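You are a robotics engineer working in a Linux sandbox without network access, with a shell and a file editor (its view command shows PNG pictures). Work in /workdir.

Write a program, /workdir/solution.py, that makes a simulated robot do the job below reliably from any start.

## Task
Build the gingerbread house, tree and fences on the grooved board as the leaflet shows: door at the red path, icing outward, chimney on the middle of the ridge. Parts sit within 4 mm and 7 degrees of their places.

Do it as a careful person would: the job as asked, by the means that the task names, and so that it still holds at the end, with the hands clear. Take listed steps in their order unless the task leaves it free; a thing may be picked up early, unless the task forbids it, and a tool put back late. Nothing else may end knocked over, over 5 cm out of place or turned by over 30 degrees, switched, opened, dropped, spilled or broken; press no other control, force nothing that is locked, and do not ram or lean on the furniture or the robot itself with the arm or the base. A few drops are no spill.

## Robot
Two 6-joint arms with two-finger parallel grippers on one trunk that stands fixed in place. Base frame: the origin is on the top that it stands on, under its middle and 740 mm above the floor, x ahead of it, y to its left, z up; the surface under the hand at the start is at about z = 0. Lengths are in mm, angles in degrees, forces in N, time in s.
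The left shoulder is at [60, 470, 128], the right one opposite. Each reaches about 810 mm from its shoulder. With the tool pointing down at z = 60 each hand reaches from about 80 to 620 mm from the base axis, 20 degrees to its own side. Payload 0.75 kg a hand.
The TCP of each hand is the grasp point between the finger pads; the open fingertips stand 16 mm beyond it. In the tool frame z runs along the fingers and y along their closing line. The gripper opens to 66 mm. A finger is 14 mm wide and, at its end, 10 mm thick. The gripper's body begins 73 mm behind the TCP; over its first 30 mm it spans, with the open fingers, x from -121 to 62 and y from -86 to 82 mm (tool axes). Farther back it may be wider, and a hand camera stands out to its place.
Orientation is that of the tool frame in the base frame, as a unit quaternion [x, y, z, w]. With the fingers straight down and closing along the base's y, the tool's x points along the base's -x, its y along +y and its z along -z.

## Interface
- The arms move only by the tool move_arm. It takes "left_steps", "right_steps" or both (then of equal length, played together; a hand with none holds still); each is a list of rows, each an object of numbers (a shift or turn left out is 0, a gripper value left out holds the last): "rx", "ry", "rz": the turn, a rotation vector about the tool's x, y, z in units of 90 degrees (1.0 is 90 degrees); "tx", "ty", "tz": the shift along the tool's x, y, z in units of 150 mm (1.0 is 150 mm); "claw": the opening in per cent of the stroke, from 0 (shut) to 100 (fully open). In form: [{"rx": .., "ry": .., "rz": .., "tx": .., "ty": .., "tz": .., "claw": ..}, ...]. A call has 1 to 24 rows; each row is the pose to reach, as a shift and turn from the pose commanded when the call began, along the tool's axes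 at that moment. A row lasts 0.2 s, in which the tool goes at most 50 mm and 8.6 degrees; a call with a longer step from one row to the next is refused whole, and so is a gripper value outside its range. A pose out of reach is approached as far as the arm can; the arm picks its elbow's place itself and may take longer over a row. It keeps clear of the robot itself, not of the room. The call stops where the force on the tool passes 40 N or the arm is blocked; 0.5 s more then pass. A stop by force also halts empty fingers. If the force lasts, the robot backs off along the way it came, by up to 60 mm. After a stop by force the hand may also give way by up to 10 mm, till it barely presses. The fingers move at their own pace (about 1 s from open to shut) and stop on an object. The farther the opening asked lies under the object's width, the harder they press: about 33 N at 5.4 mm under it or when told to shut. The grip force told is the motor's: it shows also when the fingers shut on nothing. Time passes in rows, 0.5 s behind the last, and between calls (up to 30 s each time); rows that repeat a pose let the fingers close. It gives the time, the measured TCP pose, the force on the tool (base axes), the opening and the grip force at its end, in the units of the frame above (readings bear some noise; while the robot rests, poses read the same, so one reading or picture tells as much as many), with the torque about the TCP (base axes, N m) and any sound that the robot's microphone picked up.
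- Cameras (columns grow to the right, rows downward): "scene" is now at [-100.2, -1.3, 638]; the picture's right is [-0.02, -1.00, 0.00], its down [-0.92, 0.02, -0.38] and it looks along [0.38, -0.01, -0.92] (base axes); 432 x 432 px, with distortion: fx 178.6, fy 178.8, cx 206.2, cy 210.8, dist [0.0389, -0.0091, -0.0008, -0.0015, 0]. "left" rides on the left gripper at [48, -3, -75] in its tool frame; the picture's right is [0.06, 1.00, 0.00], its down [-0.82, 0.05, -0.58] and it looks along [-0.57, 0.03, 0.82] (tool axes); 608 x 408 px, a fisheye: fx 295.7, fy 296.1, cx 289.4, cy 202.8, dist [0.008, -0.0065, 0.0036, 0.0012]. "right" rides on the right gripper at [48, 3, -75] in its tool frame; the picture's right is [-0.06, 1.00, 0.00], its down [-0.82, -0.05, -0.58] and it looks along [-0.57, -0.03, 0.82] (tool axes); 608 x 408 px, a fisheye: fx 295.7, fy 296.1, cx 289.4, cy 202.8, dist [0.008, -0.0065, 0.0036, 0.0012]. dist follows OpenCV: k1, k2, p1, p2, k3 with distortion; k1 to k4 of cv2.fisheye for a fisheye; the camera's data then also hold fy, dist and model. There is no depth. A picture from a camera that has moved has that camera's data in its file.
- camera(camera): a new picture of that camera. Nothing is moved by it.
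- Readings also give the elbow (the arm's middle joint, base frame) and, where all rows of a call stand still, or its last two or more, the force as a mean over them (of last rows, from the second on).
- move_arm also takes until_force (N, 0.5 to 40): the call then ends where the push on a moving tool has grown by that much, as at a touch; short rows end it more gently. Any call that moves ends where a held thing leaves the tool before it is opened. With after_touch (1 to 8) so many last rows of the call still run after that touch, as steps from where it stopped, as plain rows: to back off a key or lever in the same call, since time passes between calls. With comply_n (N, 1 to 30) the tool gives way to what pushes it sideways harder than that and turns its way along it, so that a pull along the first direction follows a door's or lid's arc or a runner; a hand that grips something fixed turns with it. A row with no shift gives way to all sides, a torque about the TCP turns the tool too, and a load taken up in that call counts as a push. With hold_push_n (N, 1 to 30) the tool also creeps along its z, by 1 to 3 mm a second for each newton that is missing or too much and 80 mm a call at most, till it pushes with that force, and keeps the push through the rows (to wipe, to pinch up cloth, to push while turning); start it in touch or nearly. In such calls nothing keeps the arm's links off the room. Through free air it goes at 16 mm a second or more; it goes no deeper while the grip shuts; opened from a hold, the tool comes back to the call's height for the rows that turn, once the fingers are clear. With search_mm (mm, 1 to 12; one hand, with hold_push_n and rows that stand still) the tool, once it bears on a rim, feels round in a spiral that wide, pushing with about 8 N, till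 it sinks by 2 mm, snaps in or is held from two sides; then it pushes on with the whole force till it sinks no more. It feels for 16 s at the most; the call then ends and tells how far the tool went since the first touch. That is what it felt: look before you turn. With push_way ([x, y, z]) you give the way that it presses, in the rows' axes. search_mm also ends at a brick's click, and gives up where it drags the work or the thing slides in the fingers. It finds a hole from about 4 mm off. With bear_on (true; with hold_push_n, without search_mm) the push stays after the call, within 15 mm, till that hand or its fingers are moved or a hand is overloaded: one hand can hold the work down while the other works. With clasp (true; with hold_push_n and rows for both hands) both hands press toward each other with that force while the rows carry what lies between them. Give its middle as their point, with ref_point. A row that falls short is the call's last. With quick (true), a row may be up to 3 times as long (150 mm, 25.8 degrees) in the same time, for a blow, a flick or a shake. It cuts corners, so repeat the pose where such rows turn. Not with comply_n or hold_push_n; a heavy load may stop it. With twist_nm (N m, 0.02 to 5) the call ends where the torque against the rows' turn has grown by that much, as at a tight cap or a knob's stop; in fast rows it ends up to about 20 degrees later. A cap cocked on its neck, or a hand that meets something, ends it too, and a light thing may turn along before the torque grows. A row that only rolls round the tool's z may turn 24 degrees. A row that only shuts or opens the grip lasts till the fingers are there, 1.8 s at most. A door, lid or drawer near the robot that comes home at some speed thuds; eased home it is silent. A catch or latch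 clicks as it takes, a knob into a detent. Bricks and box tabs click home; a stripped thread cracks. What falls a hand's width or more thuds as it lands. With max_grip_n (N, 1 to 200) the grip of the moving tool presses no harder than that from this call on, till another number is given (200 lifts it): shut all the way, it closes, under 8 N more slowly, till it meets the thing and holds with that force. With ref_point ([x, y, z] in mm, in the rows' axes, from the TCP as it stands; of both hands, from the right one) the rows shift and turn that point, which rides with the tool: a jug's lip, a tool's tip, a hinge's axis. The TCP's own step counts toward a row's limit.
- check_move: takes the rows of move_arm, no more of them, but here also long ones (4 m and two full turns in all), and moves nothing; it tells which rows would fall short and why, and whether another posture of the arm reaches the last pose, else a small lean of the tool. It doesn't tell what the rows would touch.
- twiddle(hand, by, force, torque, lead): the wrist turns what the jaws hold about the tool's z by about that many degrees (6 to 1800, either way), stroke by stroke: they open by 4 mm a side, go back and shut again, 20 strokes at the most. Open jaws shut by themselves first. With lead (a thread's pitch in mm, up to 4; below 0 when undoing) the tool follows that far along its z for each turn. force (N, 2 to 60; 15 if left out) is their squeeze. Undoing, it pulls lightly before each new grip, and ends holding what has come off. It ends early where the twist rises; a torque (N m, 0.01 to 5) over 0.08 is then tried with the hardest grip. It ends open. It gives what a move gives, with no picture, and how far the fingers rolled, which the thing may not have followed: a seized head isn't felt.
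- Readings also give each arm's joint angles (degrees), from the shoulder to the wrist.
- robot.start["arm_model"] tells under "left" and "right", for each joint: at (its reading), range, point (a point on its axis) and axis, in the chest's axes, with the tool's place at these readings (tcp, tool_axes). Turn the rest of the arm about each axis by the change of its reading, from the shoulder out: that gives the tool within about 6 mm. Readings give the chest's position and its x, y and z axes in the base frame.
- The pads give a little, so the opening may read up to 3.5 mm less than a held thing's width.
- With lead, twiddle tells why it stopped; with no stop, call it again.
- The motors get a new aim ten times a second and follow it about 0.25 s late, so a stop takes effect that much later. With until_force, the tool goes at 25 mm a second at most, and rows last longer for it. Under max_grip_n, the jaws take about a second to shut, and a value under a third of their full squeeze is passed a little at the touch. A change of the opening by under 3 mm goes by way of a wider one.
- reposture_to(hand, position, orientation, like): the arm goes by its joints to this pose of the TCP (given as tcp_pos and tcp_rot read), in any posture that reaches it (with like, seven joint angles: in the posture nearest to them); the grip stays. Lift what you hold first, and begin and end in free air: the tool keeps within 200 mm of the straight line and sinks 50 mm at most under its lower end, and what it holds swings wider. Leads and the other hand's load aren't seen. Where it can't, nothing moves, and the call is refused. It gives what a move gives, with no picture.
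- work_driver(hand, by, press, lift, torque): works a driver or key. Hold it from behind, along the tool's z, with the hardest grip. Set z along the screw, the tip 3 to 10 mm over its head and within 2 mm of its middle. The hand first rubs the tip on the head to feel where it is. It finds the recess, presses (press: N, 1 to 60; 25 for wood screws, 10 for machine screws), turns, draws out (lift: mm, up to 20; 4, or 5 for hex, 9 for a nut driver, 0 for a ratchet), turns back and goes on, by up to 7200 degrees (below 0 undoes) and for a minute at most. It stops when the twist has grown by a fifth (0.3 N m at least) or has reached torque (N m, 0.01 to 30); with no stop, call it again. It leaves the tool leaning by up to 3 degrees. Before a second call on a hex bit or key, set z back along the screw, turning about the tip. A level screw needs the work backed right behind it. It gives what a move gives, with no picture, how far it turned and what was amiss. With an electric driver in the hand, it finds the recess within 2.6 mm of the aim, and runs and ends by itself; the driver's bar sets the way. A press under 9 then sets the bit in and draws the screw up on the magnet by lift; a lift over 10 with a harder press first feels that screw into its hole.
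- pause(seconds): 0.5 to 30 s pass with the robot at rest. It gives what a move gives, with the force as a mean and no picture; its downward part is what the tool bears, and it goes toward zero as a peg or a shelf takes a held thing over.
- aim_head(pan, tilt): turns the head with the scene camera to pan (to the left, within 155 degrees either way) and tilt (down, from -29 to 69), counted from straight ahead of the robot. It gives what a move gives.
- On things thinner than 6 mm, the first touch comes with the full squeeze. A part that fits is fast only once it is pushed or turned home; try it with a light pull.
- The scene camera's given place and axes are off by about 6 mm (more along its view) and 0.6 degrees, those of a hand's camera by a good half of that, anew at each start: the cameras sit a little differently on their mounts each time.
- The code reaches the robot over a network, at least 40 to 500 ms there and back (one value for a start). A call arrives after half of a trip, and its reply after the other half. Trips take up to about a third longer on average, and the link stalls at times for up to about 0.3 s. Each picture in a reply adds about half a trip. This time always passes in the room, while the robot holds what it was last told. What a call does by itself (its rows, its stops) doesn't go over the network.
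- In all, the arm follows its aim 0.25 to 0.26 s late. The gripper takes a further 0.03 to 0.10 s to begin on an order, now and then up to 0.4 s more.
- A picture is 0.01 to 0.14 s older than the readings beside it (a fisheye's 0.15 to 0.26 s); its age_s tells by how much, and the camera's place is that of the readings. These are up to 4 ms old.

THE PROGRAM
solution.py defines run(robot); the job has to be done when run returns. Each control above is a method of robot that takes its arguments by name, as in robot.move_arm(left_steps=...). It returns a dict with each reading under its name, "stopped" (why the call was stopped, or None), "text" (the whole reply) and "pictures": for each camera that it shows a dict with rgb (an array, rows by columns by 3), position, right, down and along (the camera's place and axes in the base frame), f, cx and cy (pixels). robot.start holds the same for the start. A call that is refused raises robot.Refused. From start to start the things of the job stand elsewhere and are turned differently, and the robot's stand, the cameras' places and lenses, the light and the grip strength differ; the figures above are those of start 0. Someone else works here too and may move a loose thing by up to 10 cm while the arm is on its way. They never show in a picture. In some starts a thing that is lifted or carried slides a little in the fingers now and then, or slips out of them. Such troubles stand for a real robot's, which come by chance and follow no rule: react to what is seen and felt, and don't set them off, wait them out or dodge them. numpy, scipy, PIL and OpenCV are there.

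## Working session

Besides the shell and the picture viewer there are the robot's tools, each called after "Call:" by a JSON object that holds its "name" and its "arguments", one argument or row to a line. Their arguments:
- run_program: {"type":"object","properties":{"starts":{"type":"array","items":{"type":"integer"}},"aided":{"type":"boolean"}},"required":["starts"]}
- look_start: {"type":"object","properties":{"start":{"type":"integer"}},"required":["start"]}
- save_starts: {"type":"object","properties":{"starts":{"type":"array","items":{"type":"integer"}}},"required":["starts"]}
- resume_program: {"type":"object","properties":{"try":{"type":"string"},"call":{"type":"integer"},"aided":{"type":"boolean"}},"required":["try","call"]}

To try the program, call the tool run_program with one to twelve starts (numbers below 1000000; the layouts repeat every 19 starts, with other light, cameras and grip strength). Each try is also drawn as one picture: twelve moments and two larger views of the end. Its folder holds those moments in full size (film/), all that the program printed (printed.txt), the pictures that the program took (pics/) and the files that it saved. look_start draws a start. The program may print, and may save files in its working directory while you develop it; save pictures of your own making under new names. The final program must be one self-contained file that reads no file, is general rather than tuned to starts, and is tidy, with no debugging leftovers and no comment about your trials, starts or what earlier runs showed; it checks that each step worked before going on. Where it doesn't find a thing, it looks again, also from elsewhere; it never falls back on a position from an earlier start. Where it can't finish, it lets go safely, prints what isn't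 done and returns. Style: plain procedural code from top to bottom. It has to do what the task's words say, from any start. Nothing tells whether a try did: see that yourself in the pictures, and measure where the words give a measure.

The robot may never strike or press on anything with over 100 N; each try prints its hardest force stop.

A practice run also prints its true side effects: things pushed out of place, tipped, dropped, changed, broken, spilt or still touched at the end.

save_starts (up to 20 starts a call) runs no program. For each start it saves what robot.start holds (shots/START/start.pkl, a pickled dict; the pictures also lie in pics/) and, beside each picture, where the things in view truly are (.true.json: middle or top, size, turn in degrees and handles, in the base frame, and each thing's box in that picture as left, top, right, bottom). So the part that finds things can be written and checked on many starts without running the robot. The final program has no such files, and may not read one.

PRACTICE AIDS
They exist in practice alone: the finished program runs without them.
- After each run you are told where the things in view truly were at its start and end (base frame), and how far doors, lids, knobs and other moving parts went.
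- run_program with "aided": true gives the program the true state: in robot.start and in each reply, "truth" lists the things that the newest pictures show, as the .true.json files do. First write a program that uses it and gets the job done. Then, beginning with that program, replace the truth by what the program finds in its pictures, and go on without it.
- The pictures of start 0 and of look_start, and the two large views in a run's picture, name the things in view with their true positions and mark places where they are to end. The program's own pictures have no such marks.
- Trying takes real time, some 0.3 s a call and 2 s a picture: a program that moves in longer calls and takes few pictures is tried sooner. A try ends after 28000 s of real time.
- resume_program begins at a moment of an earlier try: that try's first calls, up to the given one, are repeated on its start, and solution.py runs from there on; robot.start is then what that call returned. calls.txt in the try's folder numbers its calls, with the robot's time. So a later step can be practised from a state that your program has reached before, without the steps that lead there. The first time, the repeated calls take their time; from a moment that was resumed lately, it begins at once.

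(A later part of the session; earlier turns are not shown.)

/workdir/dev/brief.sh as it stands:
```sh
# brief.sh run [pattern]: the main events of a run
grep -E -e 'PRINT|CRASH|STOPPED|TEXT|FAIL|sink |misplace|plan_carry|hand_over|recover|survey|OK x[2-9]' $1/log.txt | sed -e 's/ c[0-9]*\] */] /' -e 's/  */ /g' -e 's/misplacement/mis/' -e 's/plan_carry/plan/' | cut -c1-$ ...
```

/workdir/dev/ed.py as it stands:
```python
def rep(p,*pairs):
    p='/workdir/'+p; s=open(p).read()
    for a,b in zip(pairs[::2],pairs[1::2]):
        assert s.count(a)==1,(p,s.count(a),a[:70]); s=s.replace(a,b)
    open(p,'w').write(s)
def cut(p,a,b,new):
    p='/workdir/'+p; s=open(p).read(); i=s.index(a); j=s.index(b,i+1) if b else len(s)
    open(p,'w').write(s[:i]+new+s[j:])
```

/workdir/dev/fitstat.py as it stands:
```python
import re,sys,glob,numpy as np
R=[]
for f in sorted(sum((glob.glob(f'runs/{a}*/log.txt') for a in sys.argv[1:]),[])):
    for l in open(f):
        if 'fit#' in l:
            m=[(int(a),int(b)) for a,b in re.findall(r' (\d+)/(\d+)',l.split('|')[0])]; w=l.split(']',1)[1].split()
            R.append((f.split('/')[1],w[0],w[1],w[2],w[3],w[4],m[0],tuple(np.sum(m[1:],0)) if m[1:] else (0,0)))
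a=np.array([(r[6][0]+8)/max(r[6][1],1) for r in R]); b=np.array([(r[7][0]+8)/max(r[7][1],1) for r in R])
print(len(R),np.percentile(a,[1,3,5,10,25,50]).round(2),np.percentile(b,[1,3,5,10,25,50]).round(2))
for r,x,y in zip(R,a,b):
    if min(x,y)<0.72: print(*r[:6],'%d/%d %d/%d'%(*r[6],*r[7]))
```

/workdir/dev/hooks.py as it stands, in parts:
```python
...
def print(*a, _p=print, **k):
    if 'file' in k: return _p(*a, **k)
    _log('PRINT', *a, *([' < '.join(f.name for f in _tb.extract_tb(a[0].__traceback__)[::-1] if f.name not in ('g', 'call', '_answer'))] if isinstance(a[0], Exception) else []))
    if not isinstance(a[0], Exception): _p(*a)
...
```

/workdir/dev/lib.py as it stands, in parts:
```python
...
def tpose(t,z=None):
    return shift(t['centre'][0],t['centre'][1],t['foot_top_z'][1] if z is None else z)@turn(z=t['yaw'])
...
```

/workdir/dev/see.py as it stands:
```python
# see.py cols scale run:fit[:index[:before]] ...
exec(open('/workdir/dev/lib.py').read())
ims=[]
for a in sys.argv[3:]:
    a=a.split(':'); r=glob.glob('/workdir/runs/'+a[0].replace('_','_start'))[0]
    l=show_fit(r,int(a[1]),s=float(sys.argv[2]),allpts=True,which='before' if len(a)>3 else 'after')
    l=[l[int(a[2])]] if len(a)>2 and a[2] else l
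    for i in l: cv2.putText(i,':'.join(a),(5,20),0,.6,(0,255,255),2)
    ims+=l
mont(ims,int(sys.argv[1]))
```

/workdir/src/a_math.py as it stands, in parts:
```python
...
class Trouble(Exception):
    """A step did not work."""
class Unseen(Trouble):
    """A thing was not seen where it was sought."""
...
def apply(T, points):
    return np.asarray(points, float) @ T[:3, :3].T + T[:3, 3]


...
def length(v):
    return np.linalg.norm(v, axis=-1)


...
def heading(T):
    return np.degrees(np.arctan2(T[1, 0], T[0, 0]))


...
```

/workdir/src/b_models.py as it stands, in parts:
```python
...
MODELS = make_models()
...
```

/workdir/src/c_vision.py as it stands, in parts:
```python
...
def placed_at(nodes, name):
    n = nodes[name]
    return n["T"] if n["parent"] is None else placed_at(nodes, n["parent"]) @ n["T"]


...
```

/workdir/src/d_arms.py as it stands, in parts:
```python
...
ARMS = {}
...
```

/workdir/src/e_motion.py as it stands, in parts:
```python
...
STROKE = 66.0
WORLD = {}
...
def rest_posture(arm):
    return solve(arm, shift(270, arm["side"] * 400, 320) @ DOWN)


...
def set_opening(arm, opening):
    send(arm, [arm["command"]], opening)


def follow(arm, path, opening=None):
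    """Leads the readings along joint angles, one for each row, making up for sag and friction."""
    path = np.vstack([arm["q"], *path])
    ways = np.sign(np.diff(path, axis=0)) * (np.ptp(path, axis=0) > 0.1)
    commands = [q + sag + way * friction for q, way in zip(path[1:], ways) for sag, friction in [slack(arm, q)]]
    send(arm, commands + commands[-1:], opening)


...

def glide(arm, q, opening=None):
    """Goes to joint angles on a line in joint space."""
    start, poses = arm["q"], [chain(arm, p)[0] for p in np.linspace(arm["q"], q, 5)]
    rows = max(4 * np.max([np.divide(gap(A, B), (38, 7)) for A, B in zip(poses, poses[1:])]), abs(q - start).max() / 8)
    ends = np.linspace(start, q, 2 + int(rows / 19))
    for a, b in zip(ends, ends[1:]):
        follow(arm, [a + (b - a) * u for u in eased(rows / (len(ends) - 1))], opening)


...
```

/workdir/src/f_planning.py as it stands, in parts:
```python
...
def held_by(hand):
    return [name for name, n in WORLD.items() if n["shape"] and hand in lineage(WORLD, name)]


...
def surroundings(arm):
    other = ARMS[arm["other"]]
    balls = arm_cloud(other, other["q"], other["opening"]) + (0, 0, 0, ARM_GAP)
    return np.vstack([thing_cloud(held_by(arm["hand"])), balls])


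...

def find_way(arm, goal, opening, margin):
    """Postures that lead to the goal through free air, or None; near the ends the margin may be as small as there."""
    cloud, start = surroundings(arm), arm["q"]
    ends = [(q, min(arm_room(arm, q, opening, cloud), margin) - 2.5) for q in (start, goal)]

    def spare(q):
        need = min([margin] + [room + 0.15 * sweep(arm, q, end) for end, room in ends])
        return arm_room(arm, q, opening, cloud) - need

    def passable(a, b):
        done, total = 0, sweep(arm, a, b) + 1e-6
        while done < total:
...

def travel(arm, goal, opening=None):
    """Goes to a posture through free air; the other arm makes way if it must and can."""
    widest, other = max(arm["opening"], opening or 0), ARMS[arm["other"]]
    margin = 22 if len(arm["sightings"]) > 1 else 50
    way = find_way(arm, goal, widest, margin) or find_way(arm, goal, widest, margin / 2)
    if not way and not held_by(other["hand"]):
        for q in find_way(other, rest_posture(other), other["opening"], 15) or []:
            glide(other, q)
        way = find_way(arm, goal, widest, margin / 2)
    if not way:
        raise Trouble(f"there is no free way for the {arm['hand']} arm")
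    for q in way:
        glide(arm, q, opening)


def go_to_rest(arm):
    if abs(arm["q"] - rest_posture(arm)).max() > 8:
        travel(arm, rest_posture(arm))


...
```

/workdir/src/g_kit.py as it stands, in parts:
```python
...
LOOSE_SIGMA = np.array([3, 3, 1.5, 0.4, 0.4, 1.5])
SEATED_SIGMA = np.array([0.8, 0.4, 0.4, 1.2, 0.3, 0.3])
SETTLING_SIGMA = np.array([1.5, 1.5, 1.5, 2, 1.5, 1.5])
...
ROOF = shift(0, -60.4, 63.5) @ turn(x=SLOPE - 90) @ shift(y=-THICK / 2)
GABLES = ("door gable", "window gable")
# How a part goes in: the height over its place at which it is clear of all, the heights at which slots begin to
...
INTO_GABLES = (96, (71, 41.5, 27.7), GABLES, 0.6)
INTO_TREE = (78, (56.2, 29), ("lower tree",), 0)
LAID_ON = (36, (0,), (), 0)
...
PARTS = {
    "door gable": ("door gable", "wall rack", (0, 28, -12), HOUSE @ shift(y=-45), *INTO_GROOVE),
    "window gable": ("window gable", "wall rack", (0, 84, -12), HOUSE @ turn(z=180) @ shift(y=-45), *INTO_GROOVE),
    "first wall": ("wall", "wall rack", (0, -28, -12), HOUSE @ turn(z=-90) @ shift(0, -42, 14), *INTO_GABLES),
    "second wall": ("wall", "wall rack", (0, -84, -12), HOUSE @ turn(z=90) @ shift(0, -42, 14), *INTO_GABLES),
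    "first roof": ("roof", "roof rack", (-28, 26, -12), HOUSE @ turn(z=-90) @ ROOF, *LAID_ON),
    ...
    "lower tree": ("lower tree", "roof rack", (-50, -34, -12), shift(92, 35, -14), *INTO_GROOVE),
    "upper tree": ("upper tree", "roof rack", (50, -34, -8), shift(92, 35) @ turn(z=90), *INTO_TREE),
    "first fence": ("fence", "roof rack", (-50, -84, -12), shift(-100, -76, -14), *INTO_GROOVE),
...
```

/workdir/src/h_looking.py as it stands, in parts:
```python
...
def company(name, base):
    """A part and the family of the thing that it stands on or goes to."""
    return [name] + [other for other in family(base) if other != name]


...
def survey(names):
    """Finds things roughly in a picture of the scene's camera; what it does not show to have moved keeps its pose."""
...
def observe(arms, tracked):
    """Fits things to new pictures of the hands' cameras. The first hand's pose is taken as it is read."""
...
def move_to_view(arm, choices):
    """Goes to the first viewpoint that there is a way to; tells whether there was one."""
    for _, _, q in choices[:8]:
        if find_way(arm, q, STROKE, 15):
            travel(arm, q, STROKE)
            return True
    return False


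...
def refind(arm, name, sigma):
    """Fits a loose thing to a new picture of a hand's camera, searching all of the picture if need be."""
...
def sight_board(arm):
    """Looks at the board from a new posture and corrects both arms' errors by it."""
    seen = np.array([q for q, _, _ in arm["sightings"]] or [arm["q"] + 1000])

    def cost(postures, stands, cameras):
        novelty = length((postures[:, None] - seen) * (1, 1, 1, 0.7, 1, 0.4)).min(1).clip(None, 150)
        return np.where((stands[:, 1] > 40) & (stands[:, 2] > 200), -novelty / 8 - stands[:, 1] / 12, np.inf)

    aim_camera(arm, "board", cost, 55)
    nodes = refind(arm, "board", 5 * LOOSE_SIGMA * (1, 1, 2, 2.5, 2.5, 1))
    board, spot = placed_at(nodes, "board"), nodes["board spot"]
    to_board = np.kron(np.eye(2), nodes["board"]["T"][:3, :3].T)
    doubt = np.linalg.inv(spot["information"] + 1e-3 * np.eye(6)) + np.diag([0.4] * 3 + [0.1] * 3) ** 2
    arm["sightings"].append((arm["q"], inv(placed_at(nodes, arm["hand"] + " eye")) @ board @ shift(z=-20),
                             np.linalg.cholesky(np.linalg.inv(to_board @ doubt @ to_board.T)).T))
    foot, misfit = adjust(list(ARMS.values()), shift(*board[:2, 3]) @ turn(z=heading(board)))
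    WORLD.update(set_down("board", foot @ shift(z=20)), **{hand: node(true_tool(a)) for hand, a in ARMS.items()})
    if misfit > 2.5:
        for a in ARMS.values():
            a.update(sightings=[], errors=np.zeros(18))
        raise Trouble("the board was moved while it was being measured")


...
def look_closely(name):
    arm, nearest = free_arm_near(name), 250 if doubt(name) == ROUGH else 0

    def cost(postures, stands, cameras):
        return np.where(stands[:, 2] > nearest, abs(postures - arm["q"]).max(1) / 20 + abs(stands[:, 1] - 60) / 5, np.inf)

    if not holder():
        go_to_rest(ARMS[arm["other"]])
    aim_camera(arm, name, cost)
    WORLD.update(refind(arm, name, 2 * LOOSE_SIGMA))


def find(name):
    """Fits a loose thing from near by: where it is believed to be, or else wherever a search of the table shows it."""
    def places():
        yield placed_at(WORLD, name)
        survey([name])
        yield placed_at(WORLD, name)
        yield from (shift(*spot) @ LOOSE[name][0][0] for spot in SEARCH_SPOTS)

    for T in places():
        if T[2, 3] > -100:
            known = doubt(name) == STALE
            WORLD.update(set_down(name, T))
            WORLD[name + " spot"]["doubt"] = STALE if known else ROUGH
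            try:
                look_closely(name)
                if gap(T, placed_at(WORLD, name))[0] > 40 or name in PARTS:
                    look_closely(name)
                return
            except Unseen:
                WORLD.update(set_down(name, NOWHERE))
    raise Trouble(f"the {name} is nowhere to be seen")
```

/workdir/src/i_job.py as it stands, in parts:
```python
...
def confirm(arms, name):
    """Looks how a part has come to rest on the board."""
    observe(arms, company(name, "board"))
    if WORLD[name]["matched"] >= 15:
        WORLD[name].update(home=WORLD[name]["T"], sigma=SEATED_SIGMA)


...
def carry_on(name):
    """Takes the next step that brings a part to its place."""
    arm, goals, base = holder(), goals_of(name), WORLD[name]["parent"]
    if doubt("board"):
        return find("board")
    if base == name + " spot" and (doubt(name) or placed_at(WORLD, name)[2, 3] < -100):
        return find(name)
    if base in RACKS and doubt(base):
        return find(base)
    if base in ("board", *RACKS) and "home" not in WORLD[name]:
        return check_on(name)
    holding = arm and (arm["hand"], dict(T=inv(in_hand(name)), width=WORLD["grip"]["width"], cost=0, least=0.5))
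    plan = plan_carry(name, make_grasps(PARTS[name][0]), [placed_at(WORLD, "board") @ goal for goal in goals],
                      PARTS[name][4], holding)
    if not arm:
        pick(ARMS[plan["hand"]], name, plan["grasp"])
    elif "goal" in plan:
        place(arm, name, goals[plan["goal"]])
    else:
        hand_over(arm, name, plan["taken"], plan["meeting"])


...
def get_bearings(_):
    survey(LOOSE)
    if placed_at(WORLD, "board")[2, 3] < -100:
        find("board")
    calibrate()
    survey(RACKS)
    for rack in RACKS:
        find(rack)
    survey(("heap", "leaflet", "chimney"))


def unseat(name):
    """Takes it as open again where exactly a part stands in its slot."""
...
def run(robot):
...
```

```bash
cd /workdir && cat > /tmp/e.py <<'EOF'
exec(open('/workdir/dev/ed.py').read())
cut('src/f_planning.py','def travel(','def go_to_rest','''def travel(arm, goal, opening=None):
    """Goes to a posture through free air, with the fingers at their narrower; the other arm makes way if it can."""
    other, margin = ARMS[arm["other"]], 22 if len(arm["sightings"]) > 1 else 50
    if opening and opening < arm["opening"] - 2:
        set_opening(arm, opening)
    way = find_way(arm, goal, margin) or find_way(arm, goal, margin / 2)
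    if not way and not held_by(other["hand"]):
        for q in find_way(other, rest_posture(other), 15) or []:
            glide(other, q)
        way = find_way(arm, goal, margin / 2)
    if not way:
        raise Trouble(f"there is no free way for the {arm['hand']} arm")
    for q in way:
        glide(arm, q)
    if opening and opening > arm["opening"] + 2:
        set_opening(arm, opening)


''')
rep('src/f_planning.py','def find_way(arm, goal, opening, margin):','def find_way(arm, goal, margin):',
'cloud, start = surroundings(arm), arm["q"]\n','cloud, start, opening = surroundings(arm), arm["q"], arm["opening"]\n')
rep('src/e_motion.py','def follow(arm, path, opening=None):','def follow(arm, path):','commands + commands[-1:], opening)','commands + commands[-1:])',
'def glide(arm, q, opening=None):','def glide(arm, q):','(len(ends) - 1))], opening)','(len(ends) - 1))])')
rep('src/h_looking.py','find_way(arm, q, STROKE, 15)','find_way(arm, q, 15)',
'5 * LOOSE_SIGMA * (1, 1, 2, 2.5, 2.5, 1))','UNCALIBRATED_SIGMA)',
'refind(arm, name, 2 * LOOSE_SIGMA))','refind(arm, name, 2 * LOOSE_SIGMA if arm["sightings"] else UNCALIBRATED_SIGMA))')
rep('src/g_kit.py','SEATED_SIGMA =','UNCALIBRATED_SIGMA = np.array([15, 15, 15, 5, 5, 7.5])\nSEATED_SIGMA =')
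rep('src/i_job.py','''    """Looks how a part has come to rest on the board."""
    observe(arms, company(name, "board"))
''','''    """Looks how a part has come to rest on the board or in its rack."""
    observe(arms, company(name, WORLD[name]["parent"]))
''','''    if placed_at(WORLD, "board")[2, 3] < -100:
        find("board")
''','''    find("board")
''','''    survey(("heap", "leaflet", "chimney"))
''','''    survey(("heap", "leaflet", "chimney"))
    with contextlib.suppress(Unseen):
        find("chimney")
''')
rep('src/h_looking.py','raise Trouble(f"the {name} is nowhere','raise Unseen(f"the {name} is nowhere')
EOF
python3 /tmp/e.py && sh dev/mk.sh dev/hooks.py && cat > dev/check.py <<'EOF'
# check.py run...: true end places against the goals, and jumps of things between pictures
exec(open('/workdir/dev/lib.py').read())
KEY={'door gable':'door','window gable':'window','wall':'side wall','roof':'roof panel','chimney':'chimney','lower tree':'lower','upper tree':'upper','fence':'fence'}
for r in sorted(sum((glob.glob(f'runs/{a}*') for a in sys.argv[1:]),[])):
    try: H=[h for h in pickle.load(open(r+'/truths.pkl','rb')) if h[1]]
    except Exception as e: print(r,'no truths'); continue
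    last={}; jumps=[]; fin={}
    for c,tr in H:
        for t in tr:
            n=t['name']
            if any(w in n for w in ('board','rack','leaflet','shirt','chimney')):
                if n in last and (length(np.subtract(t['centre'],last[n]['centre']))>2.5 or abs((t['yaw']-last[n]['yaw']+180)%360-180)>2.5) and not ('chimney' in n and max(t['centre'][2],last[n]['centre'][2])>28): jumps.append('%s@%d %s'%(n.split()[-2][:4]+n.split()[-1][:3],c,np.r_[np.subtract(t['centre'],last[n]['centre']),t['yaw']-last[n]['yaw']].astype(int).tolist()))
                last[n]=t
    B=tpose(last['grooved white board']); out=[]
    seen=[t for c,tr in H[-1:] for t in tr]
    for name,(m,rack,at,goal,*_) in PARTS.items():
        G=B@goal; mid=apply(G,MODELS[m]['box'].mean(0))
        c=[t for t in seen if KEY[m] in t['name']] or [t for c,tr in H[-3:] for t in tr if KEY[m] in t['name']]
        if not c: out.append('?'); continue
        t=min(c,key=lambda t:length(t['centre']-mid)); per=180 if m in('chimney','upper tree','lower tree') else 360
        d=length(t['centre']-mid); a=max(abs((t['yaw']-heading(G)+per/2)%per-per/2),abs(t['tilt']-(51.3 if m=='roof' else 0)))
        out.append('%.1f/%.0f'%(d,a) if d<15 else '-')
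    L=open(r+'/log.txt').read().strip().split('\n')
    print(r[5:],L[-1].split(']')[0]+']',' '.join(out),'troubles',sum('PRINT' in l for l in L)-1,*jumps)
EOF
python3 dev/check.py 015
```

```text
Traceback (most recent call last):
  File "/workdir/dev/check.py", line 12, in <module>
    if n in last and (length(np.subtract(t['centre'],last[n]['centre']))>2.5 or abs((t['yaw']-last[n]['yaw']+180)%360-180)>2.5) and not ('chimney' in n and max(t['centre'][2],last[n]['centre'][2])>28): jumps.append('%s@%d %s'%(n.split()[-2][:4]+n.split()[-1][:3],c,np.r_[np.subtract(t['centre'],last[n]['centre']),t['yaw']-last[n]['yaw']].astype(int).tolist()))
                                                                                     ~^^^^^^^
KeyError: 'yaw'
```

```bash
cd /workdir && sed -i "s/            n=t\['name'\]/            n=t['name']; t.setdefault('yaw',0)/" dev/check.py && python3 dev/check.py 015 013
```

```text
013_start13 [385 t906 c188] 1.4/0 1.2/1 1.2/0 - - - - - - - - troubles -1
013_start2 [365 t784 c216] 0.7/0 0.6/0 0.8/0 0.5/0 1.7/1 1.5/1 - - - - - troubles -1
013_start20 [216 t656 c143] 1.3/0 1.2/0 - - - - - - - - - troubles -1
013_start22 [541 t1151 c135] - - - - - - - - - - - troubles -1
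013_start8 [317 t632 c140] - - - - - - - - - - - troubles -1
013_start9 [581 t1189 c250] 2.0/1 2.4/2 1.1/0 1.0/0 - - - - - - - troubles -1
015_start13 [303 t743 c205] 2.1/1 2.6/2 1.5/0 1.6/1 - - - - - - - troubles -1
015_start2 [521 t1117 c342] 0.7/0 0.6/0 0.8/0 0.5/0 2.1/1 1.5/1 2.7/0 2.2/1 2.2/2 0.9/0 1.3/1 troubles -1
015_start20 [353 t1135 c333] 0.7/0 0.8/0 0.4/0 - - - - - - - - troubles -1
015_start22 [559 t1255 c410] 1.4/0 1.4/1 1.6/0 1.5/1 0.8/1 0.9/1 1.8/0 1.5/0 - - - troubles -1
015_start8 [254 t599 c183] 0.9/0 1.2/0 1.2/0 1.3/0 - - - - - - - troubles -1
015_start9 [330 t808 c183] 0.6/0 0.8/0 0.7/0 1.4/1 - - - - - - - troubles -1
```

Call:
{"name": "run_program", "arguments": {
  "starts": [38,43,46,51],
  "aided": true
}}

```text
start 38: the program ran to its end; ended at 1150 s after 492 calls; force stops 0; side effects: none; picture: runs/016_start38/film.png
truly, at the start (base frame, mm): grooved white board middle [268.0, -4.0, 10.0], turned -92.0 degrees; gingerbread gable with the door middle [286.0, 284.0, 76.0], turned -82.0 degrees; gingerbread gable with the window middle [342.0, 292.0, 76.0], turned -82.0 degrees; gingerbread side wall middle [175.0, 268.0, 34.0], turned -82.0 degrees; gingerbread roof panel middle [299.0, -256.0, 53.0], turned -90.0 degrees; gingerbread fence middle [198.0, -234.0, 31.0], turned -90.0 degrees; gingerbread side wall middle [231.0, 276.0, 34.0], turned -82.0 degrees; gingerbread roof panel middle [361.0, -257.0, 53.0], turned -90.0 degrees; gingerbread fence middle [197.0, -334.0, 31.0], turned -90.0 degrees; lower half of the tree middle [248.0, -234.0, 41.0], turned -90.0 degrees; upper half of the tree middle [247.0, -334.0, 53.0], turned -90.0 degrees; gingerbread chimney middle [355.0, -421.0, 12.0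], turned -152.0 degrees; wall rack middle [258.0, 280.0, 9.0], turned -82.0 degrees; green staff t-shirt middle [507.0, 143.0, 44.0]; roof rack middle [282.0, -284.0, 9.0], turned -90.0 degrees; gingerbread house leaflet middle [548.0, -319.0, 133.0], turned -91.0 degrees
truly, at the end (base frame, mm): grooved white board middle [268.0, -4.0, 10.0], turned -92.0 degrees; gingerbread gable with the door middle [249.0, 37.0, 76.0], turned -92.0 degrees; gingerbread gable with the window middle [339.0, 34.0, 76.0], turned 88.0 degrees; gingerbread side wall middle [292.0, -7.0, 48.0], turned -2.0 degrees; gingerbread roof panel middle [296.0, 77.0, 114.0], turned 178.0 degrees; gingerbread fence middle [196.0, 100.0, 31.0], turned -92.0 degrees; gingerbread side wall middle [296.0, 77.0, 48.0], turned 178.0 degrees; gingerbread roof panel middle [292.0, -5.0, 114.0], turned -2.0 degrees; gingerbread fence middle [191.0, -21.0, 31.0], turned -92.0 degrees; lower half of the tree middle [299.0, -98.0, 41.0], turned -92.0 degrees; upper half of the tree middle [300.0, -97.0, 63.0], turned -2.0 degrees; gingerbread chimney middle [296.0, 36.0, 162.0], turned -92.0 degrees; roof rack middle [282.0, -285.0, 9.0], turned -90.0 degrees; wall rack middle [258.0, 280.0, 9.0], turned -82.0 degrees; gingerbread house leaflet middle [548.0, -319.0, 133.0], turned -91.0 degrees; green staff t-shirt middle [507.0, 143.0, 44.0]
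All parts are in their places.

start 43: the program ran to its end; ended at 956 s after 325 calls; force stops 0; side effects: none; picture: runs/016_start43/film.png
truly, at the start (base frame, mm): grooved white board middle [296.0, -49.0, 10.0], turned -94.0 degrees; gingerbread gable with the door middle [343.0, 227.0, 76.0], turned -82.0 degrees; gingerbread gable with the window middle [398.0, 235.0, 76.0], turned -82.0 degrees; gingerbread side wall middle [232.0, 211.0, 34.0], turned -82.0 degrees; gingerbread roof panel middle [338.0, -331.0, 53.0], turned -90.0 degrees; gingerbread fence middle [237.0, -309.0, 31.0], turned -90.0 degrees; gingerbread side wall middle [287.0, 219.0, 34.0], turned -82.0 degrees; gingerbread roof panel middle [400.0, -332.0, 53.0], turned -90.0 degrees; gingerbread fence middle [237.0, -409.0, 31.0], turned -90.0 degrees; lower half of the tree middle [287.0, -309.0, 41.0], turned -90.0 degrees; upper half of the tree middle [287.0, -409.0, 53.0], turned -90.0 degrees; gingerbread chimney middle [465.0, -349.0, 27.0], turned 74.0 degrees; wall rack middle [315.0, 223.0, 9.0], turned -82.0 degrees; green staff t-shirt middle [557.0, 93.0, 44.0]; roof rack middle [321.0, -359.0, 9.0], turned -90.0 degrees; gingerbread house leaflet middle [605.0, -325.0, 133.0], turned -90.0 degrees
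truly, at the end (base frame, mm): grooved white board middle [296.0, -49.0, 10.0], turned -94.0 degrees; gingerbread gable with the door middle [279.0, -9.0, 76.0], turned -94.0 degrees; gingerbread gable with the window middle [368.0, -16.0, 76.0], turned 86.0 degrees; gingerbread side wall middle [257.0, 501.0, 28.0], turned -3.0 degrees; gingerbread roof panel middle [338.0, -331.0, 53.0], turned -90.0 degrees; gingerbread fence middle [237.0, -309.0, 31.0], turned -90.0 degrees; gingerbread side wall middle [327.0, 29.0, 48.0], turned 176.0 degrees; gingerbread roof panel middle [400.0, -332.0, 53.0], turned -90.0 degrees; gingerbread fence middle [237.0, -409.0, 31.0], turned -90.0 degrees; lower half of the tree middle [287.0, -309.0, 41.0], turned -90.0 degrees; upper half of the tree middle [287.0, -409.0, 53.0], turned -90.0 degrees; gingerbread chimney middle [465.0, -349.0, 27.0], turned 74.0 degrees; roof rack middle [321.0, -359.0, 9.0], turned -90.0 degrees; wall rack middle [315.0, 224.0, 9.0], turned -82.0 degrees; gingerbread house leaflet middle [605.0, -325.0, 133.0], turned -90.0 degrees
Not done: second wall, first roof, second roof, chimney, lower tree, upper tree, first fence, second fence

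start 46: the program ran to its end; ended at 1514 s after 596 calls; force stops 0; side effects: none; picture: runs/016_start46/film.png
truly, at the start (base frame, mm): grooved white board middle [224.0, 16.0, 10.0], turned -14.0 degrees; gingerbread gable with the door middle [294.0, 256.0, 76.0], turned -86.0 degrees; gingerbread gable with the window middle [350.0, 260.0, 76.0], turned -86.0 degrees; gingerbread side wall middle [182.0, 249.0, 34.0], turned -86.0 degrees; gingerbread roof panel middle [288.0, -247.0, 53.0], turned -88.0 degrees; gingerbread fence middle [186.0, -228.0, 31.0], turned -88.0 degrees; gingerbread side wall middle [238.0, 253.0, 34.0], turned -86.0 degrees; gingerbread roof panel middle [350.0, -246.0, 53.0], turned -88.0 degrees; gingerbread fence middle [189.0, -328.0, 31.0], turned -88.0 degrees; lower half of the tree middle [236.0, -227.0, 41.0], turned -88.0 degrees; upper half of the tree middle [239.0, -327.0, 53.0], turned -88.0 degrees; gingerbread chimney middle [316.0, -425.0, 12.0], turned 25.0 degrees; wall rack middle [266.0, 255.0, 9.0], turned -86.0 degrees; green staff t-shirt middle [507.0, 143.0, 44.0]; gingerbread house leaflet middle [522.0, -272.0, 133.0], turned -83.0 degrees; roof rack middle [271.0, -276.0, 9.0], turned -88.0 degrees
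truly, at the end (base frame, mm): grooved white board middle [224.0, 16.0, 10.0], turned -14.0 degrees; gingerbread gable with the door middle [180.0, 6.0, 76.0], turned -14.0 degrees; gingerbread gable with the window middle [203.0, 93.0, 76.0], turned 166.0 degrees; gingerbread side wall middle [233.0, 39.0, 48.0], turned 76.0 degrees; gingerbread roof panel middle [152.0, 60.0, 114.0], turned -104.0 degrees; gingerbread fence middle [109.0, -33.0, 31.0], turned -14.0 degrees; gingerbread side wall middle [151.0, 60.0, 48.0], turned -104.0 degrees; gingerbread roof panel middle [231.0, 41.0, 114.0], turned 76.0 degrees; gingerbread fence middle [225.0, -62.0, 31.0], turned -14.0 degrees; lower half of the tree middle [323.0, 27.0, 41.0], turned -15.0 degrees; upper half of the tree middle [323.0, 27.0, 63.0], turned 75.0 degrees; gingerbread chimney middle [191.0, 48.0, 162.0], turned 166.0 degrees; roof rack middle [271.0, -276.0, 9.0], turned -88.0 degrees; wall rack middle [266.0, 255.0, 9.0], turned -86.0 degrees; gingerbread house leaflet middle [522.0, -272.0, 133.0], turned -83.0 degrees; green staff t-shirt middle [507.0, 143.0, 44.0]
Not done: first roof

start 51: the program ran to its end; ended at 1216 s after 526 calls; force stops 0; side effects: none; picture: runs/016_start51/film.png
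truly, at the start (base frame, mm): grooved white board middle [253.0, -26.0, 10.0], turned -18.0 degrees; gingerbread gable with the door middle [344.0, 251.0, 76.0], turned -80.0 degrees; gingerbread gable with the window middle [400.0, 261.0, 76.0], turned -80.0 degrees; gingerbread side wall middle [234.0, 231.0, 34.0], turned -80.0 degrees; gingerbread roof panel middle [344.0, -278.0, 53.0], turned -93.0 degrees; gingerbread fence middle [244.0, -251.0, 31.0], turned -93.0 degrees; gingerbread side wall middle [289.0, 241.0, 34.0], turned -80.0 degrees; gingerbread roof panel middle [405.0, -282.0, 53.0], turned -93.0 degrees; gingerbread fence middle [238.0, -350.0, 31.0], turned -93.0 degrees; lower half of the tree middle [294.0, -253.0, 41.0], turned -93.0 degrees; upper half of the tree middle [288.0, -353.0, 53.0], turned -93.0 degrees; gingerbread chimney middle [458.0, -438.0, 19.0], turned 138.0 degrees; wall rack middle [317.0, 246.0, 9.0], turned -80.0 degrees; green staff t-shirt middle [557.0, 143.0, 44.0]; roof rack middle [325.0, -305.0, 9.0], turned -93.0 degrees; gingerbread house leaflet middle [585.0, -275.0, 133.0], turned -87.0 degrees
truly, at the end (base frame, mm): grooved white board middle [253.0, -26.0, 10.0], turned -18.0 degrees; gingerbread gable with the door middle [209.0, -33.0, 76.0], turned -18.0 degrees; gingerbread gable with the window middle [237.0, 52.0, 76.0], turned 162.0 degrees; gingerbread side wall middle [263.0, -4.0, 48.0], turned 72.0 degrees; gingerbread roof panel middle [185.0, 25.0, 114.0], turned -108.0 degrees; gingerbread fence middle [134.0, -68.0, 31.0], turned -18.0 degrees; gingerbread side wall middle [183.0, 22.0, 48.0], turned -108.0 degrees; gingerbread roof panel middle [263.0, 0.0, 114.0], turned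 72.0 degrees; gingerbread fence middle [249.0, -105.0, 31.0], turned -18.0 degrees; lower half of the tree middle [353.0, -22.0, 41.0], turned -18.0 degrees; upper half of the tree middle [353.0, -22.0, 63.0], turned 72.0 degrees; gingerbread chimney middle [223.0, 9.0, 162.0], turned -18.0 degrees; roof rack middle [324.0, -306.0, 9.0], turned -93.0 degrees; wall rack middle [316.0, 246.0, 9.0], turned -79.0 degrees; gingerbread house leaflet middle [585.0, -275.0, 133.0], turned -87.0 degrees
All parts are in their places.
```

```bash
cd /workdir; python3 dev/check.py 016; for s in 38 43 46 51; do echo == $s; grep -E 'PRINT|CRASH|STOPPED|TEXT|FAIL|hand_over|recover|OK x([3-9]|1[0-9])|check_on|unseat|give_up|False' runs/016_start$s/log.txt | sed -e 's/ c[0-9]*\] */] /' -e 's/  */ /g' | cut -c1-210; done
```

```text
016_start38 [491 t1150 c385] 0.8/0 0.8/0 0.2/1 0.9/1 0.9/1 1.5/1 2.4/0 1.1/0 0.3/0 1.6/0 0.8/0 troubles 0
016_start43 [324 t955 c342] 1.4/0 2.2/0 2.1/1 - - - - - - - - troubles 7
016_start46 [595 t1513 c451] 0.7/0 1.2/0 0.5/0 1.3/0 0.8/1 1.1/1 2.5/0 1.5/1 1.4/1 0.9/0 0.8/0 troubles 1
016_start51 [525 t1216 c316] 0.7/0 1.2/0 1.2/0 1.2/0 2.6/1 2.9/1 2.0/0 1.9/0 1.9/0 1.0/0 0.9/0 troubles 0
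== 38
[42 t179] fit#11 OK x4 r bo 315/413 | board spot[-0.3 2. -0.9 -0.3 0.1 -0.3]
[63 t260] fit#17 OK x6 r ch 94/139 | chimney spot[-0.5 -0.4 2.1 -0.2 0.2 -0.7]
[79 t298] fit#21 OK x14 l+r doga 213/221 bo 297/382 | board spot[ 1.2 -1.2 0.8 0.1 0.3 0. ] right[ 0.6 0.2 -1.6 0.1 0. -0.1] grip[-0.6 0. 0.4 0.4 0.4 0.4]
[319 t720] sink right chimney -> False [-0.6 -2.8 2.1 -1.1 0.3 0.1] rocks 0
[321 t720] fit#69 OK x14 r+l ch 89/94 bo 140/163 doga 22/23 wiga 34/39 fiwa 0/28 sewa 0/0 firo 38/60 sero 23/25 | board spot[ 0.6 -0.5 -0.6 -0.1 0.2 -0.1] left[-0.8 0.1 1.1 0. -0.1 0. ] grip[-0.2 0. 0.3 0. 0.3 
[382 t888] fit#81 OK x5 r+l uptr 64/87 bo 214/228 ch 83/97 doga 0/4 wiga 39/58 fiwa 7/11 sewa 9/10 firo 14/19 sero 63/67 lotr 75/112 | board spot[-0.2 1.1 -0.7 0.1 -0.2 0.1] left[-0. -0.7 0. 0.1 0.1 -0.1] grip[
[397 t911] fit#83 OK x14 r+l uptr 51/76 bo 202/213 ch 48/50 doga 0/0 wiga 46/66 fiwa 14/21 sewa 46/48 firo 1/6 sero 28/31 lotr 55/78 | board spot[-0.4 0.2 -0.3 -0.3 -0.2 0.1] left[-0.3 -0.5 0.2 -0.1 -0.1 -0. ] 
[486 t1118] fit#102 OK x3 l bo 158/174 ch 51/53 doga 46/61 wiga 8/23 fiwa 2/9 sewa 3/11 firo 0/23 sero 0/0 lotr 18/26 uptr 12/15 fife 8/11 sefe 33/54 | board spot[ 1.9 -0.9 0.4 -0.4 -0.2 -0.3]
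[491 t1150] PRINT All parts are in their places.
== 43
[7 t26] fit#1 OK x4 r bo 307/404 | board spot[-3.8 -5.3 2.2 -0.1 -0.6 -3.2]
[80 t302] fit#21 OK x14 l+r doga 224/230 bo 298/383 | board spot[-0.5 -0.6 -0.4 -0. 0.4 -0.1] right[ 0.7 1. -0.2 0.1 -0. 0. ] grip[0.4 0.1 0.7 0.6 0.1 0.1]
[213 t533] hand_over left second wall
[219 t550] TROUBLE in hand_over left second wall : there is no free way for the right arm
[219 t550] PRINT there is no free way for the right arm travel < grip < hand_over < carry_on < carry_on < build_in < persist
[219 t550] recover second wall
[232 t599] hand_over left second wall
[238 t620] TROUBLE in hand_over left second wall : there is no free way for the right arm
[238 t620] PRINT there is no free way for the right arm travel < grip < hand_over < carry_on < carry_on < build_in < persist
[238 t620] recover second wall
[251 t672] hand_over left second wall
[257 t693] TROUBLE in hand_over left second wall : there is no free way for the right arm
[257 t693] PRINT there is no free way for the right arm travel < grip < hand_over < carry_on < carry_on < build_in < persist
[257 t693] recover second wall
[270 t743] hand_over left second wall
[276 t764] TROUBLE in hand_over left second wall : there is no free way for the right arm
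[276 t764] PRINT there is no free way for the right arm travel < grip < hand_over < carry_on < carry_on < build_in < persist
[276 t764] recover second wall
[289 t819] hand_over left second wall
[295 t840] TROUBLE in hand_over left second wall : there is no free way for the right arm
[295 t840] PRINT there is no free way for the right arm travel < grip < hand_over < carry_on < carry_on < build_in < persist
[295 t840] recover second wall
[308 t892] hand_over left second wall
[314 t914] TROUBLE in hand_over left second wall : there is no free way for the right arm
[314 t914] PRINT there is no free way for the right arm travel < grip < hand_over < carry_on < carry_on < build_in < persist
[314 t914] PRINT giving up after 6 attempts persist < run
[314 t914] give_up 
[324 t955] PRINT Not done: second wall, first roof, second roof, chimney, lower tree, upper tree, first fence, second fence
== 46
[63 t268] fit#17 OK x6 r ch 96/139 | chimney spot[-0.6 -0.8 2.3 0. 0.2 -0. ]
[89 t330] fit#23 OK x14 l+r doga 83/114 bo 340/361 | board spot[-0.1 0.1 0.1 0.1 -0.2 -0.1] right[-0.2 -0.1 0.6 0. -0.1 -0.1] grip[-0.1 0.2 0.2 0.2 -0. 0.1]
[94 t340] fit#24 OK x6 r+l doga 100/146 bo 356/381 | board spot[-1.3 -2. -0.7 -0.2 0.1 0.1] door gable[ 0. -0.2 -0.1 0.2 0.3 -0. ] left[-0.4 1.3 0.5 -0.3 -0.3 -0.1]
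[339 t832] fit#64 OK x6 r ch 80/111 | chimney spot[ 0.6 1.2 2.5 -0.1 -0. 0.3]
[341 t835] fit#65 OK x6 r ch 93/127 | chimney spot[ 0.4 -0.4 1.1 0. 0.1 -0.3]
[345 t844] PRINT no grasp brings the chimney to its place plan_carry < carry_on < carry_on < build_in < persist
[345 t844] recover chimney
[356 t884] hand_over right chimney
[576 t1408] unseat first roof
[576 t1408] check_on first roof
[585 t1454] unseat second roof
[585 t1454] check_on second roof
[594 t1498] fit#112 OK x3 r bo 170/178 ch 55/60 doga 55/84 wiga 14/26 fiwa 6/9 sewa 10/11 firo 0/18 sero 0/0 lotr 16/29 uptr 14/15 fife 20/26 sefe 38/52 | board spot[-0.7 -2. 0.2 0.3 -0. 0.3]
[594 t1498] unseat first roof
[595 t1513] PRINT Not done: first roof
== 51
[356 t828] sink right chimney -> False [ 0.9 -0.4 1.5 -0.8 -0.6 0.4] rocks 0
[453 t1022] fit#91 OK x14 r uptr 26/26 bo 22/22 ch 0/0 doga 0/0 wiga 0/0 fiwa 0/0 sewa 0/0 firo 0/0 sero 0/0 lotr 12/33 | board spot[ 0.1 -0.3 -0.9 -0. 0.1 -0.1] grip[-0. -0.1 -0.3 0. 0.1 -0. ]
[525 t1216] PRINT All parts are in their places.
```

```bash
cd /workdir && awk '/place right first roof|place left first roof/,/place (right|left) chimney/' runs/016_start51/log.txt | sed -e 's/ c[0-9]*\] */] /' -e 's/  */ /g' | cut -c1-230 | grep -v -e viewpoints -e set_opening | head -48
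```

```text
[268 t634] place right first roof
[273 t663] watch_place right first roof -> 2
[275 t663] fit#53 OK x1 r+l firo 147/158 bo 127/128 doga 121/128 wiga 52/76 fiwa 32/32 sewa 17/18 | board spot[-0.2 -0.3 -0.9 0. 0.1 0.3] left[ 2.5 -2.9 -1.7 -0.5 -0.3 -0. ] grip[ 0.8 0. -0.4 -0.2 -0.9 -0.1]
[278 t667] fit#54 OK x1 r+l firo 198/207 bo 147/152 doga 125/128 wiga 45/61 fiwa 32/33 sewa 18/19 | board spot[-0.3 1.7 -0.6 -0.1 -0. -0. ] left[-1.3 -0.6 -1.1 -0.1 0. 0.2] grip[ 0.1 0.7 -0.1 0.5 -0. 0.3]
[279 t671] settle 1.0 in 1
[281 t671] fit#55 OK x1 r+l firo 138/150 bo 167/172 doga 92/94 wiga 34/38 fiwa 28/29 sewa 18/19 | board spot[ 0. 0.1 -0.1 0. -0. -0. ] left[-0.2 0.5 0.3 0. -0. 0. ] grip[-0.1 -0.2 0.1 -0.1 0.1 -0.2]
[282 t674] settle 0.7 in 1
[284 t677] sink right first roof -> True [-1.1 0.1 0.6 0. 0.1 0.2] rocks 0
[286 t677] fit#56 OK x1 r+l firo 132/139 bo 168/171 doga 90/92 wiga 30/31 fiwa 27/28 sewa 18/19 | board spot[ 0.2 -0.1 -0. -0.1 -0.1 -0. ] left[ 0.7 -0.2 0. -0. -0. -0.1] grip[ 0.1 -0.1 0. -0.1 -0.1 -0. ]
[286 t677] misplacement first roof 1.0 mm 0.4 deg [-1. -0.1 0.6 0. 0.3 0.3]
[286 t677] let_go right
[291 t684] fit#57 OK x1 l+r firo 159/171 bo 182/187 doga 85/86 wiga 28/29 fiwa 26/27 sewa 48/49 | board spot[-1.8 -0.2 0.7 0.2 -0.3 0.3] first roof[-0.5 1.3 -0.2 0.5 0.2 -0.4] right[ 2.3 -1.5 -0.3 -0.2 -0.1 -0.4]
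[291 t684] misplacement first roof 1.5 mm 0.7 deg [-1.6 1.2 0.5 0.5 0.5 -0.1]
[291 t684] plan_carry second roof -> right cost 2.7 goal tcp [ -0. -18.7 54. ] z [ 0. 0.3 -0.9]
[291 t684] pick right second roof
[297 t704] fit#58 OK x1 r sero 108/116 rora 41/41 lotr 0/0 uptr 0/0 fife 0/0 sefe 0/0 | roof rack spot[ 0.5 -0.3 0.1 -0.3 0.1 -0.1] second roof[ 0. 0.1 -0.3 0.2 -0. 0. ]
[300 t710] fit#59 OK x1 r sero 40/44 rora 58/58 lotr 0/0 uptr 0/0 fife 0/0 sefe 0/0 | roof rack spot[-0.3 0.3 0.8 -0.3 0.1 -0.2] second roof[-0.2 0.1 -0.2 0.4 -0. 0. ]
[303 t716] plan_carry second roof -> right cost 1.3 goal tcp [ 0. -18.7 55.2] z [-0. 0.3 -0.9]
[303 t716] place right second roof
[306 t736] watch_place right second roof -> 2
[308 t736] fit#60 OK x1 r+l sero 126/137 bo 234/236 doga 85/90 wiga 47/50 fiwa 4/14 sewa 13/22 firo 87/91 | board spot[ 2. -0.7 -0.8 -0.3 -0.3 -0.2] left[ 2. 0.8 0.5 -0.2 0. 0.2] grip[-0.1 0.3 -0.8 -0.2 0.4 -0.1]
[311 t740] fit#61 OK x1 r+l sero 100/112 bo 174/177 doga 38/38 wiga 47/51 fiwa 8/15 sewa 7/17 firo 46/50 | board spot[ 0. 0.4 -0.5 -0.2 -0.2 -0. ] left[ 0.1 0.1 -0.2 0.1 0. -0.1] grip[ 0.1 0.5 0.1 0.4 -0.2 0.1]
[312 t744] settle 0.8 in 1
[314 t744] fit#62 OK x1 r+l sero 89/100 bo 173/179 doga 27/28 wiga 42/45 fiwa 7/16 sewa 6/18 firo 39/42 | board spot[-0.1 -0.2 -0. -0.1 -0. -0.1] left[-1. 0.4 -0.3 0.1 0.1 -0.1] grip[-0.1 -0.4 0.1 -0.3 0.1 -0.1]
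[320 t754] settle 0.9 in 6
[321 t756] sink right second roof -> True [ 1.4 -0.7 0.8 -0.5 0.1 -0.1] rocks 0
[323 t756] fit#63 OK x1 r+l sero 67/77 bo 175/180 doga 27/28 wiga 42/46 fiwa 6/16 sewa 8/16 firo 52/56 | board spot[ 0. 0.2 -0.1 -0. -0.1 0. ] left[-0.1 0.2 0.5 0. 0. -0.1] grip[ 0.1 -0.1 -0. -0.1 -0. -0.1]
[323 t756] misplacement second roof 1.8 mm 0.5 deg [ 1.4 -0.8 0.8 -0.5 0.2 0. ]
[323 t756] let_go right
[328 t762] fit#64 OK x1 l+r sero 84/100 bo 180/186 doga 26/27 wiga 46/52 fiwa 7/16 sewa 5/16 firo 61/63 | board spot[-0.6 -0.5 2. -0.2 -0.1 0.1] second roof[-0.2 1.6 -0.6 0.6 0.2 -0.3] right[ 0.1 0.4 -2.5 -0.1 -0.1 -0.2]
[328 t762] misplacement second roof 1.6 mm 0.4 deg [ 1.1 0.9 0.2 0.1 0.3 -0.3]
[328 t762] plan_carry chimney -> right cost 5.3 goal tcp [-12. 0. 32.] z [1. 0. 0.]
[328 t762] pick right chimney
[332 t777] fit#65 OK x1 r ch 65/67 | chimney spot[ 0.3 0.2 0.9 -0. -0. -0.1]
[334 t780] fit#66 OK x1 r ch 56/64 | chimney spot[-1. -0.2 4.3 -0.1 -0.1 0.3]
[337 t787] plan_carry chimney -> right cost 3.1 goal tcp [-13.8 0. 32. ] z [1. 0. 0.]
[337 t787] place right chimney
```

```bash
cd /workdir && rm -f /tmp/m.png; python3 dev/see.py 2 1.3 016_46:112 016_38:102 016_38:69 016_38:17 016_46:65
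```

```text
(no output)
```

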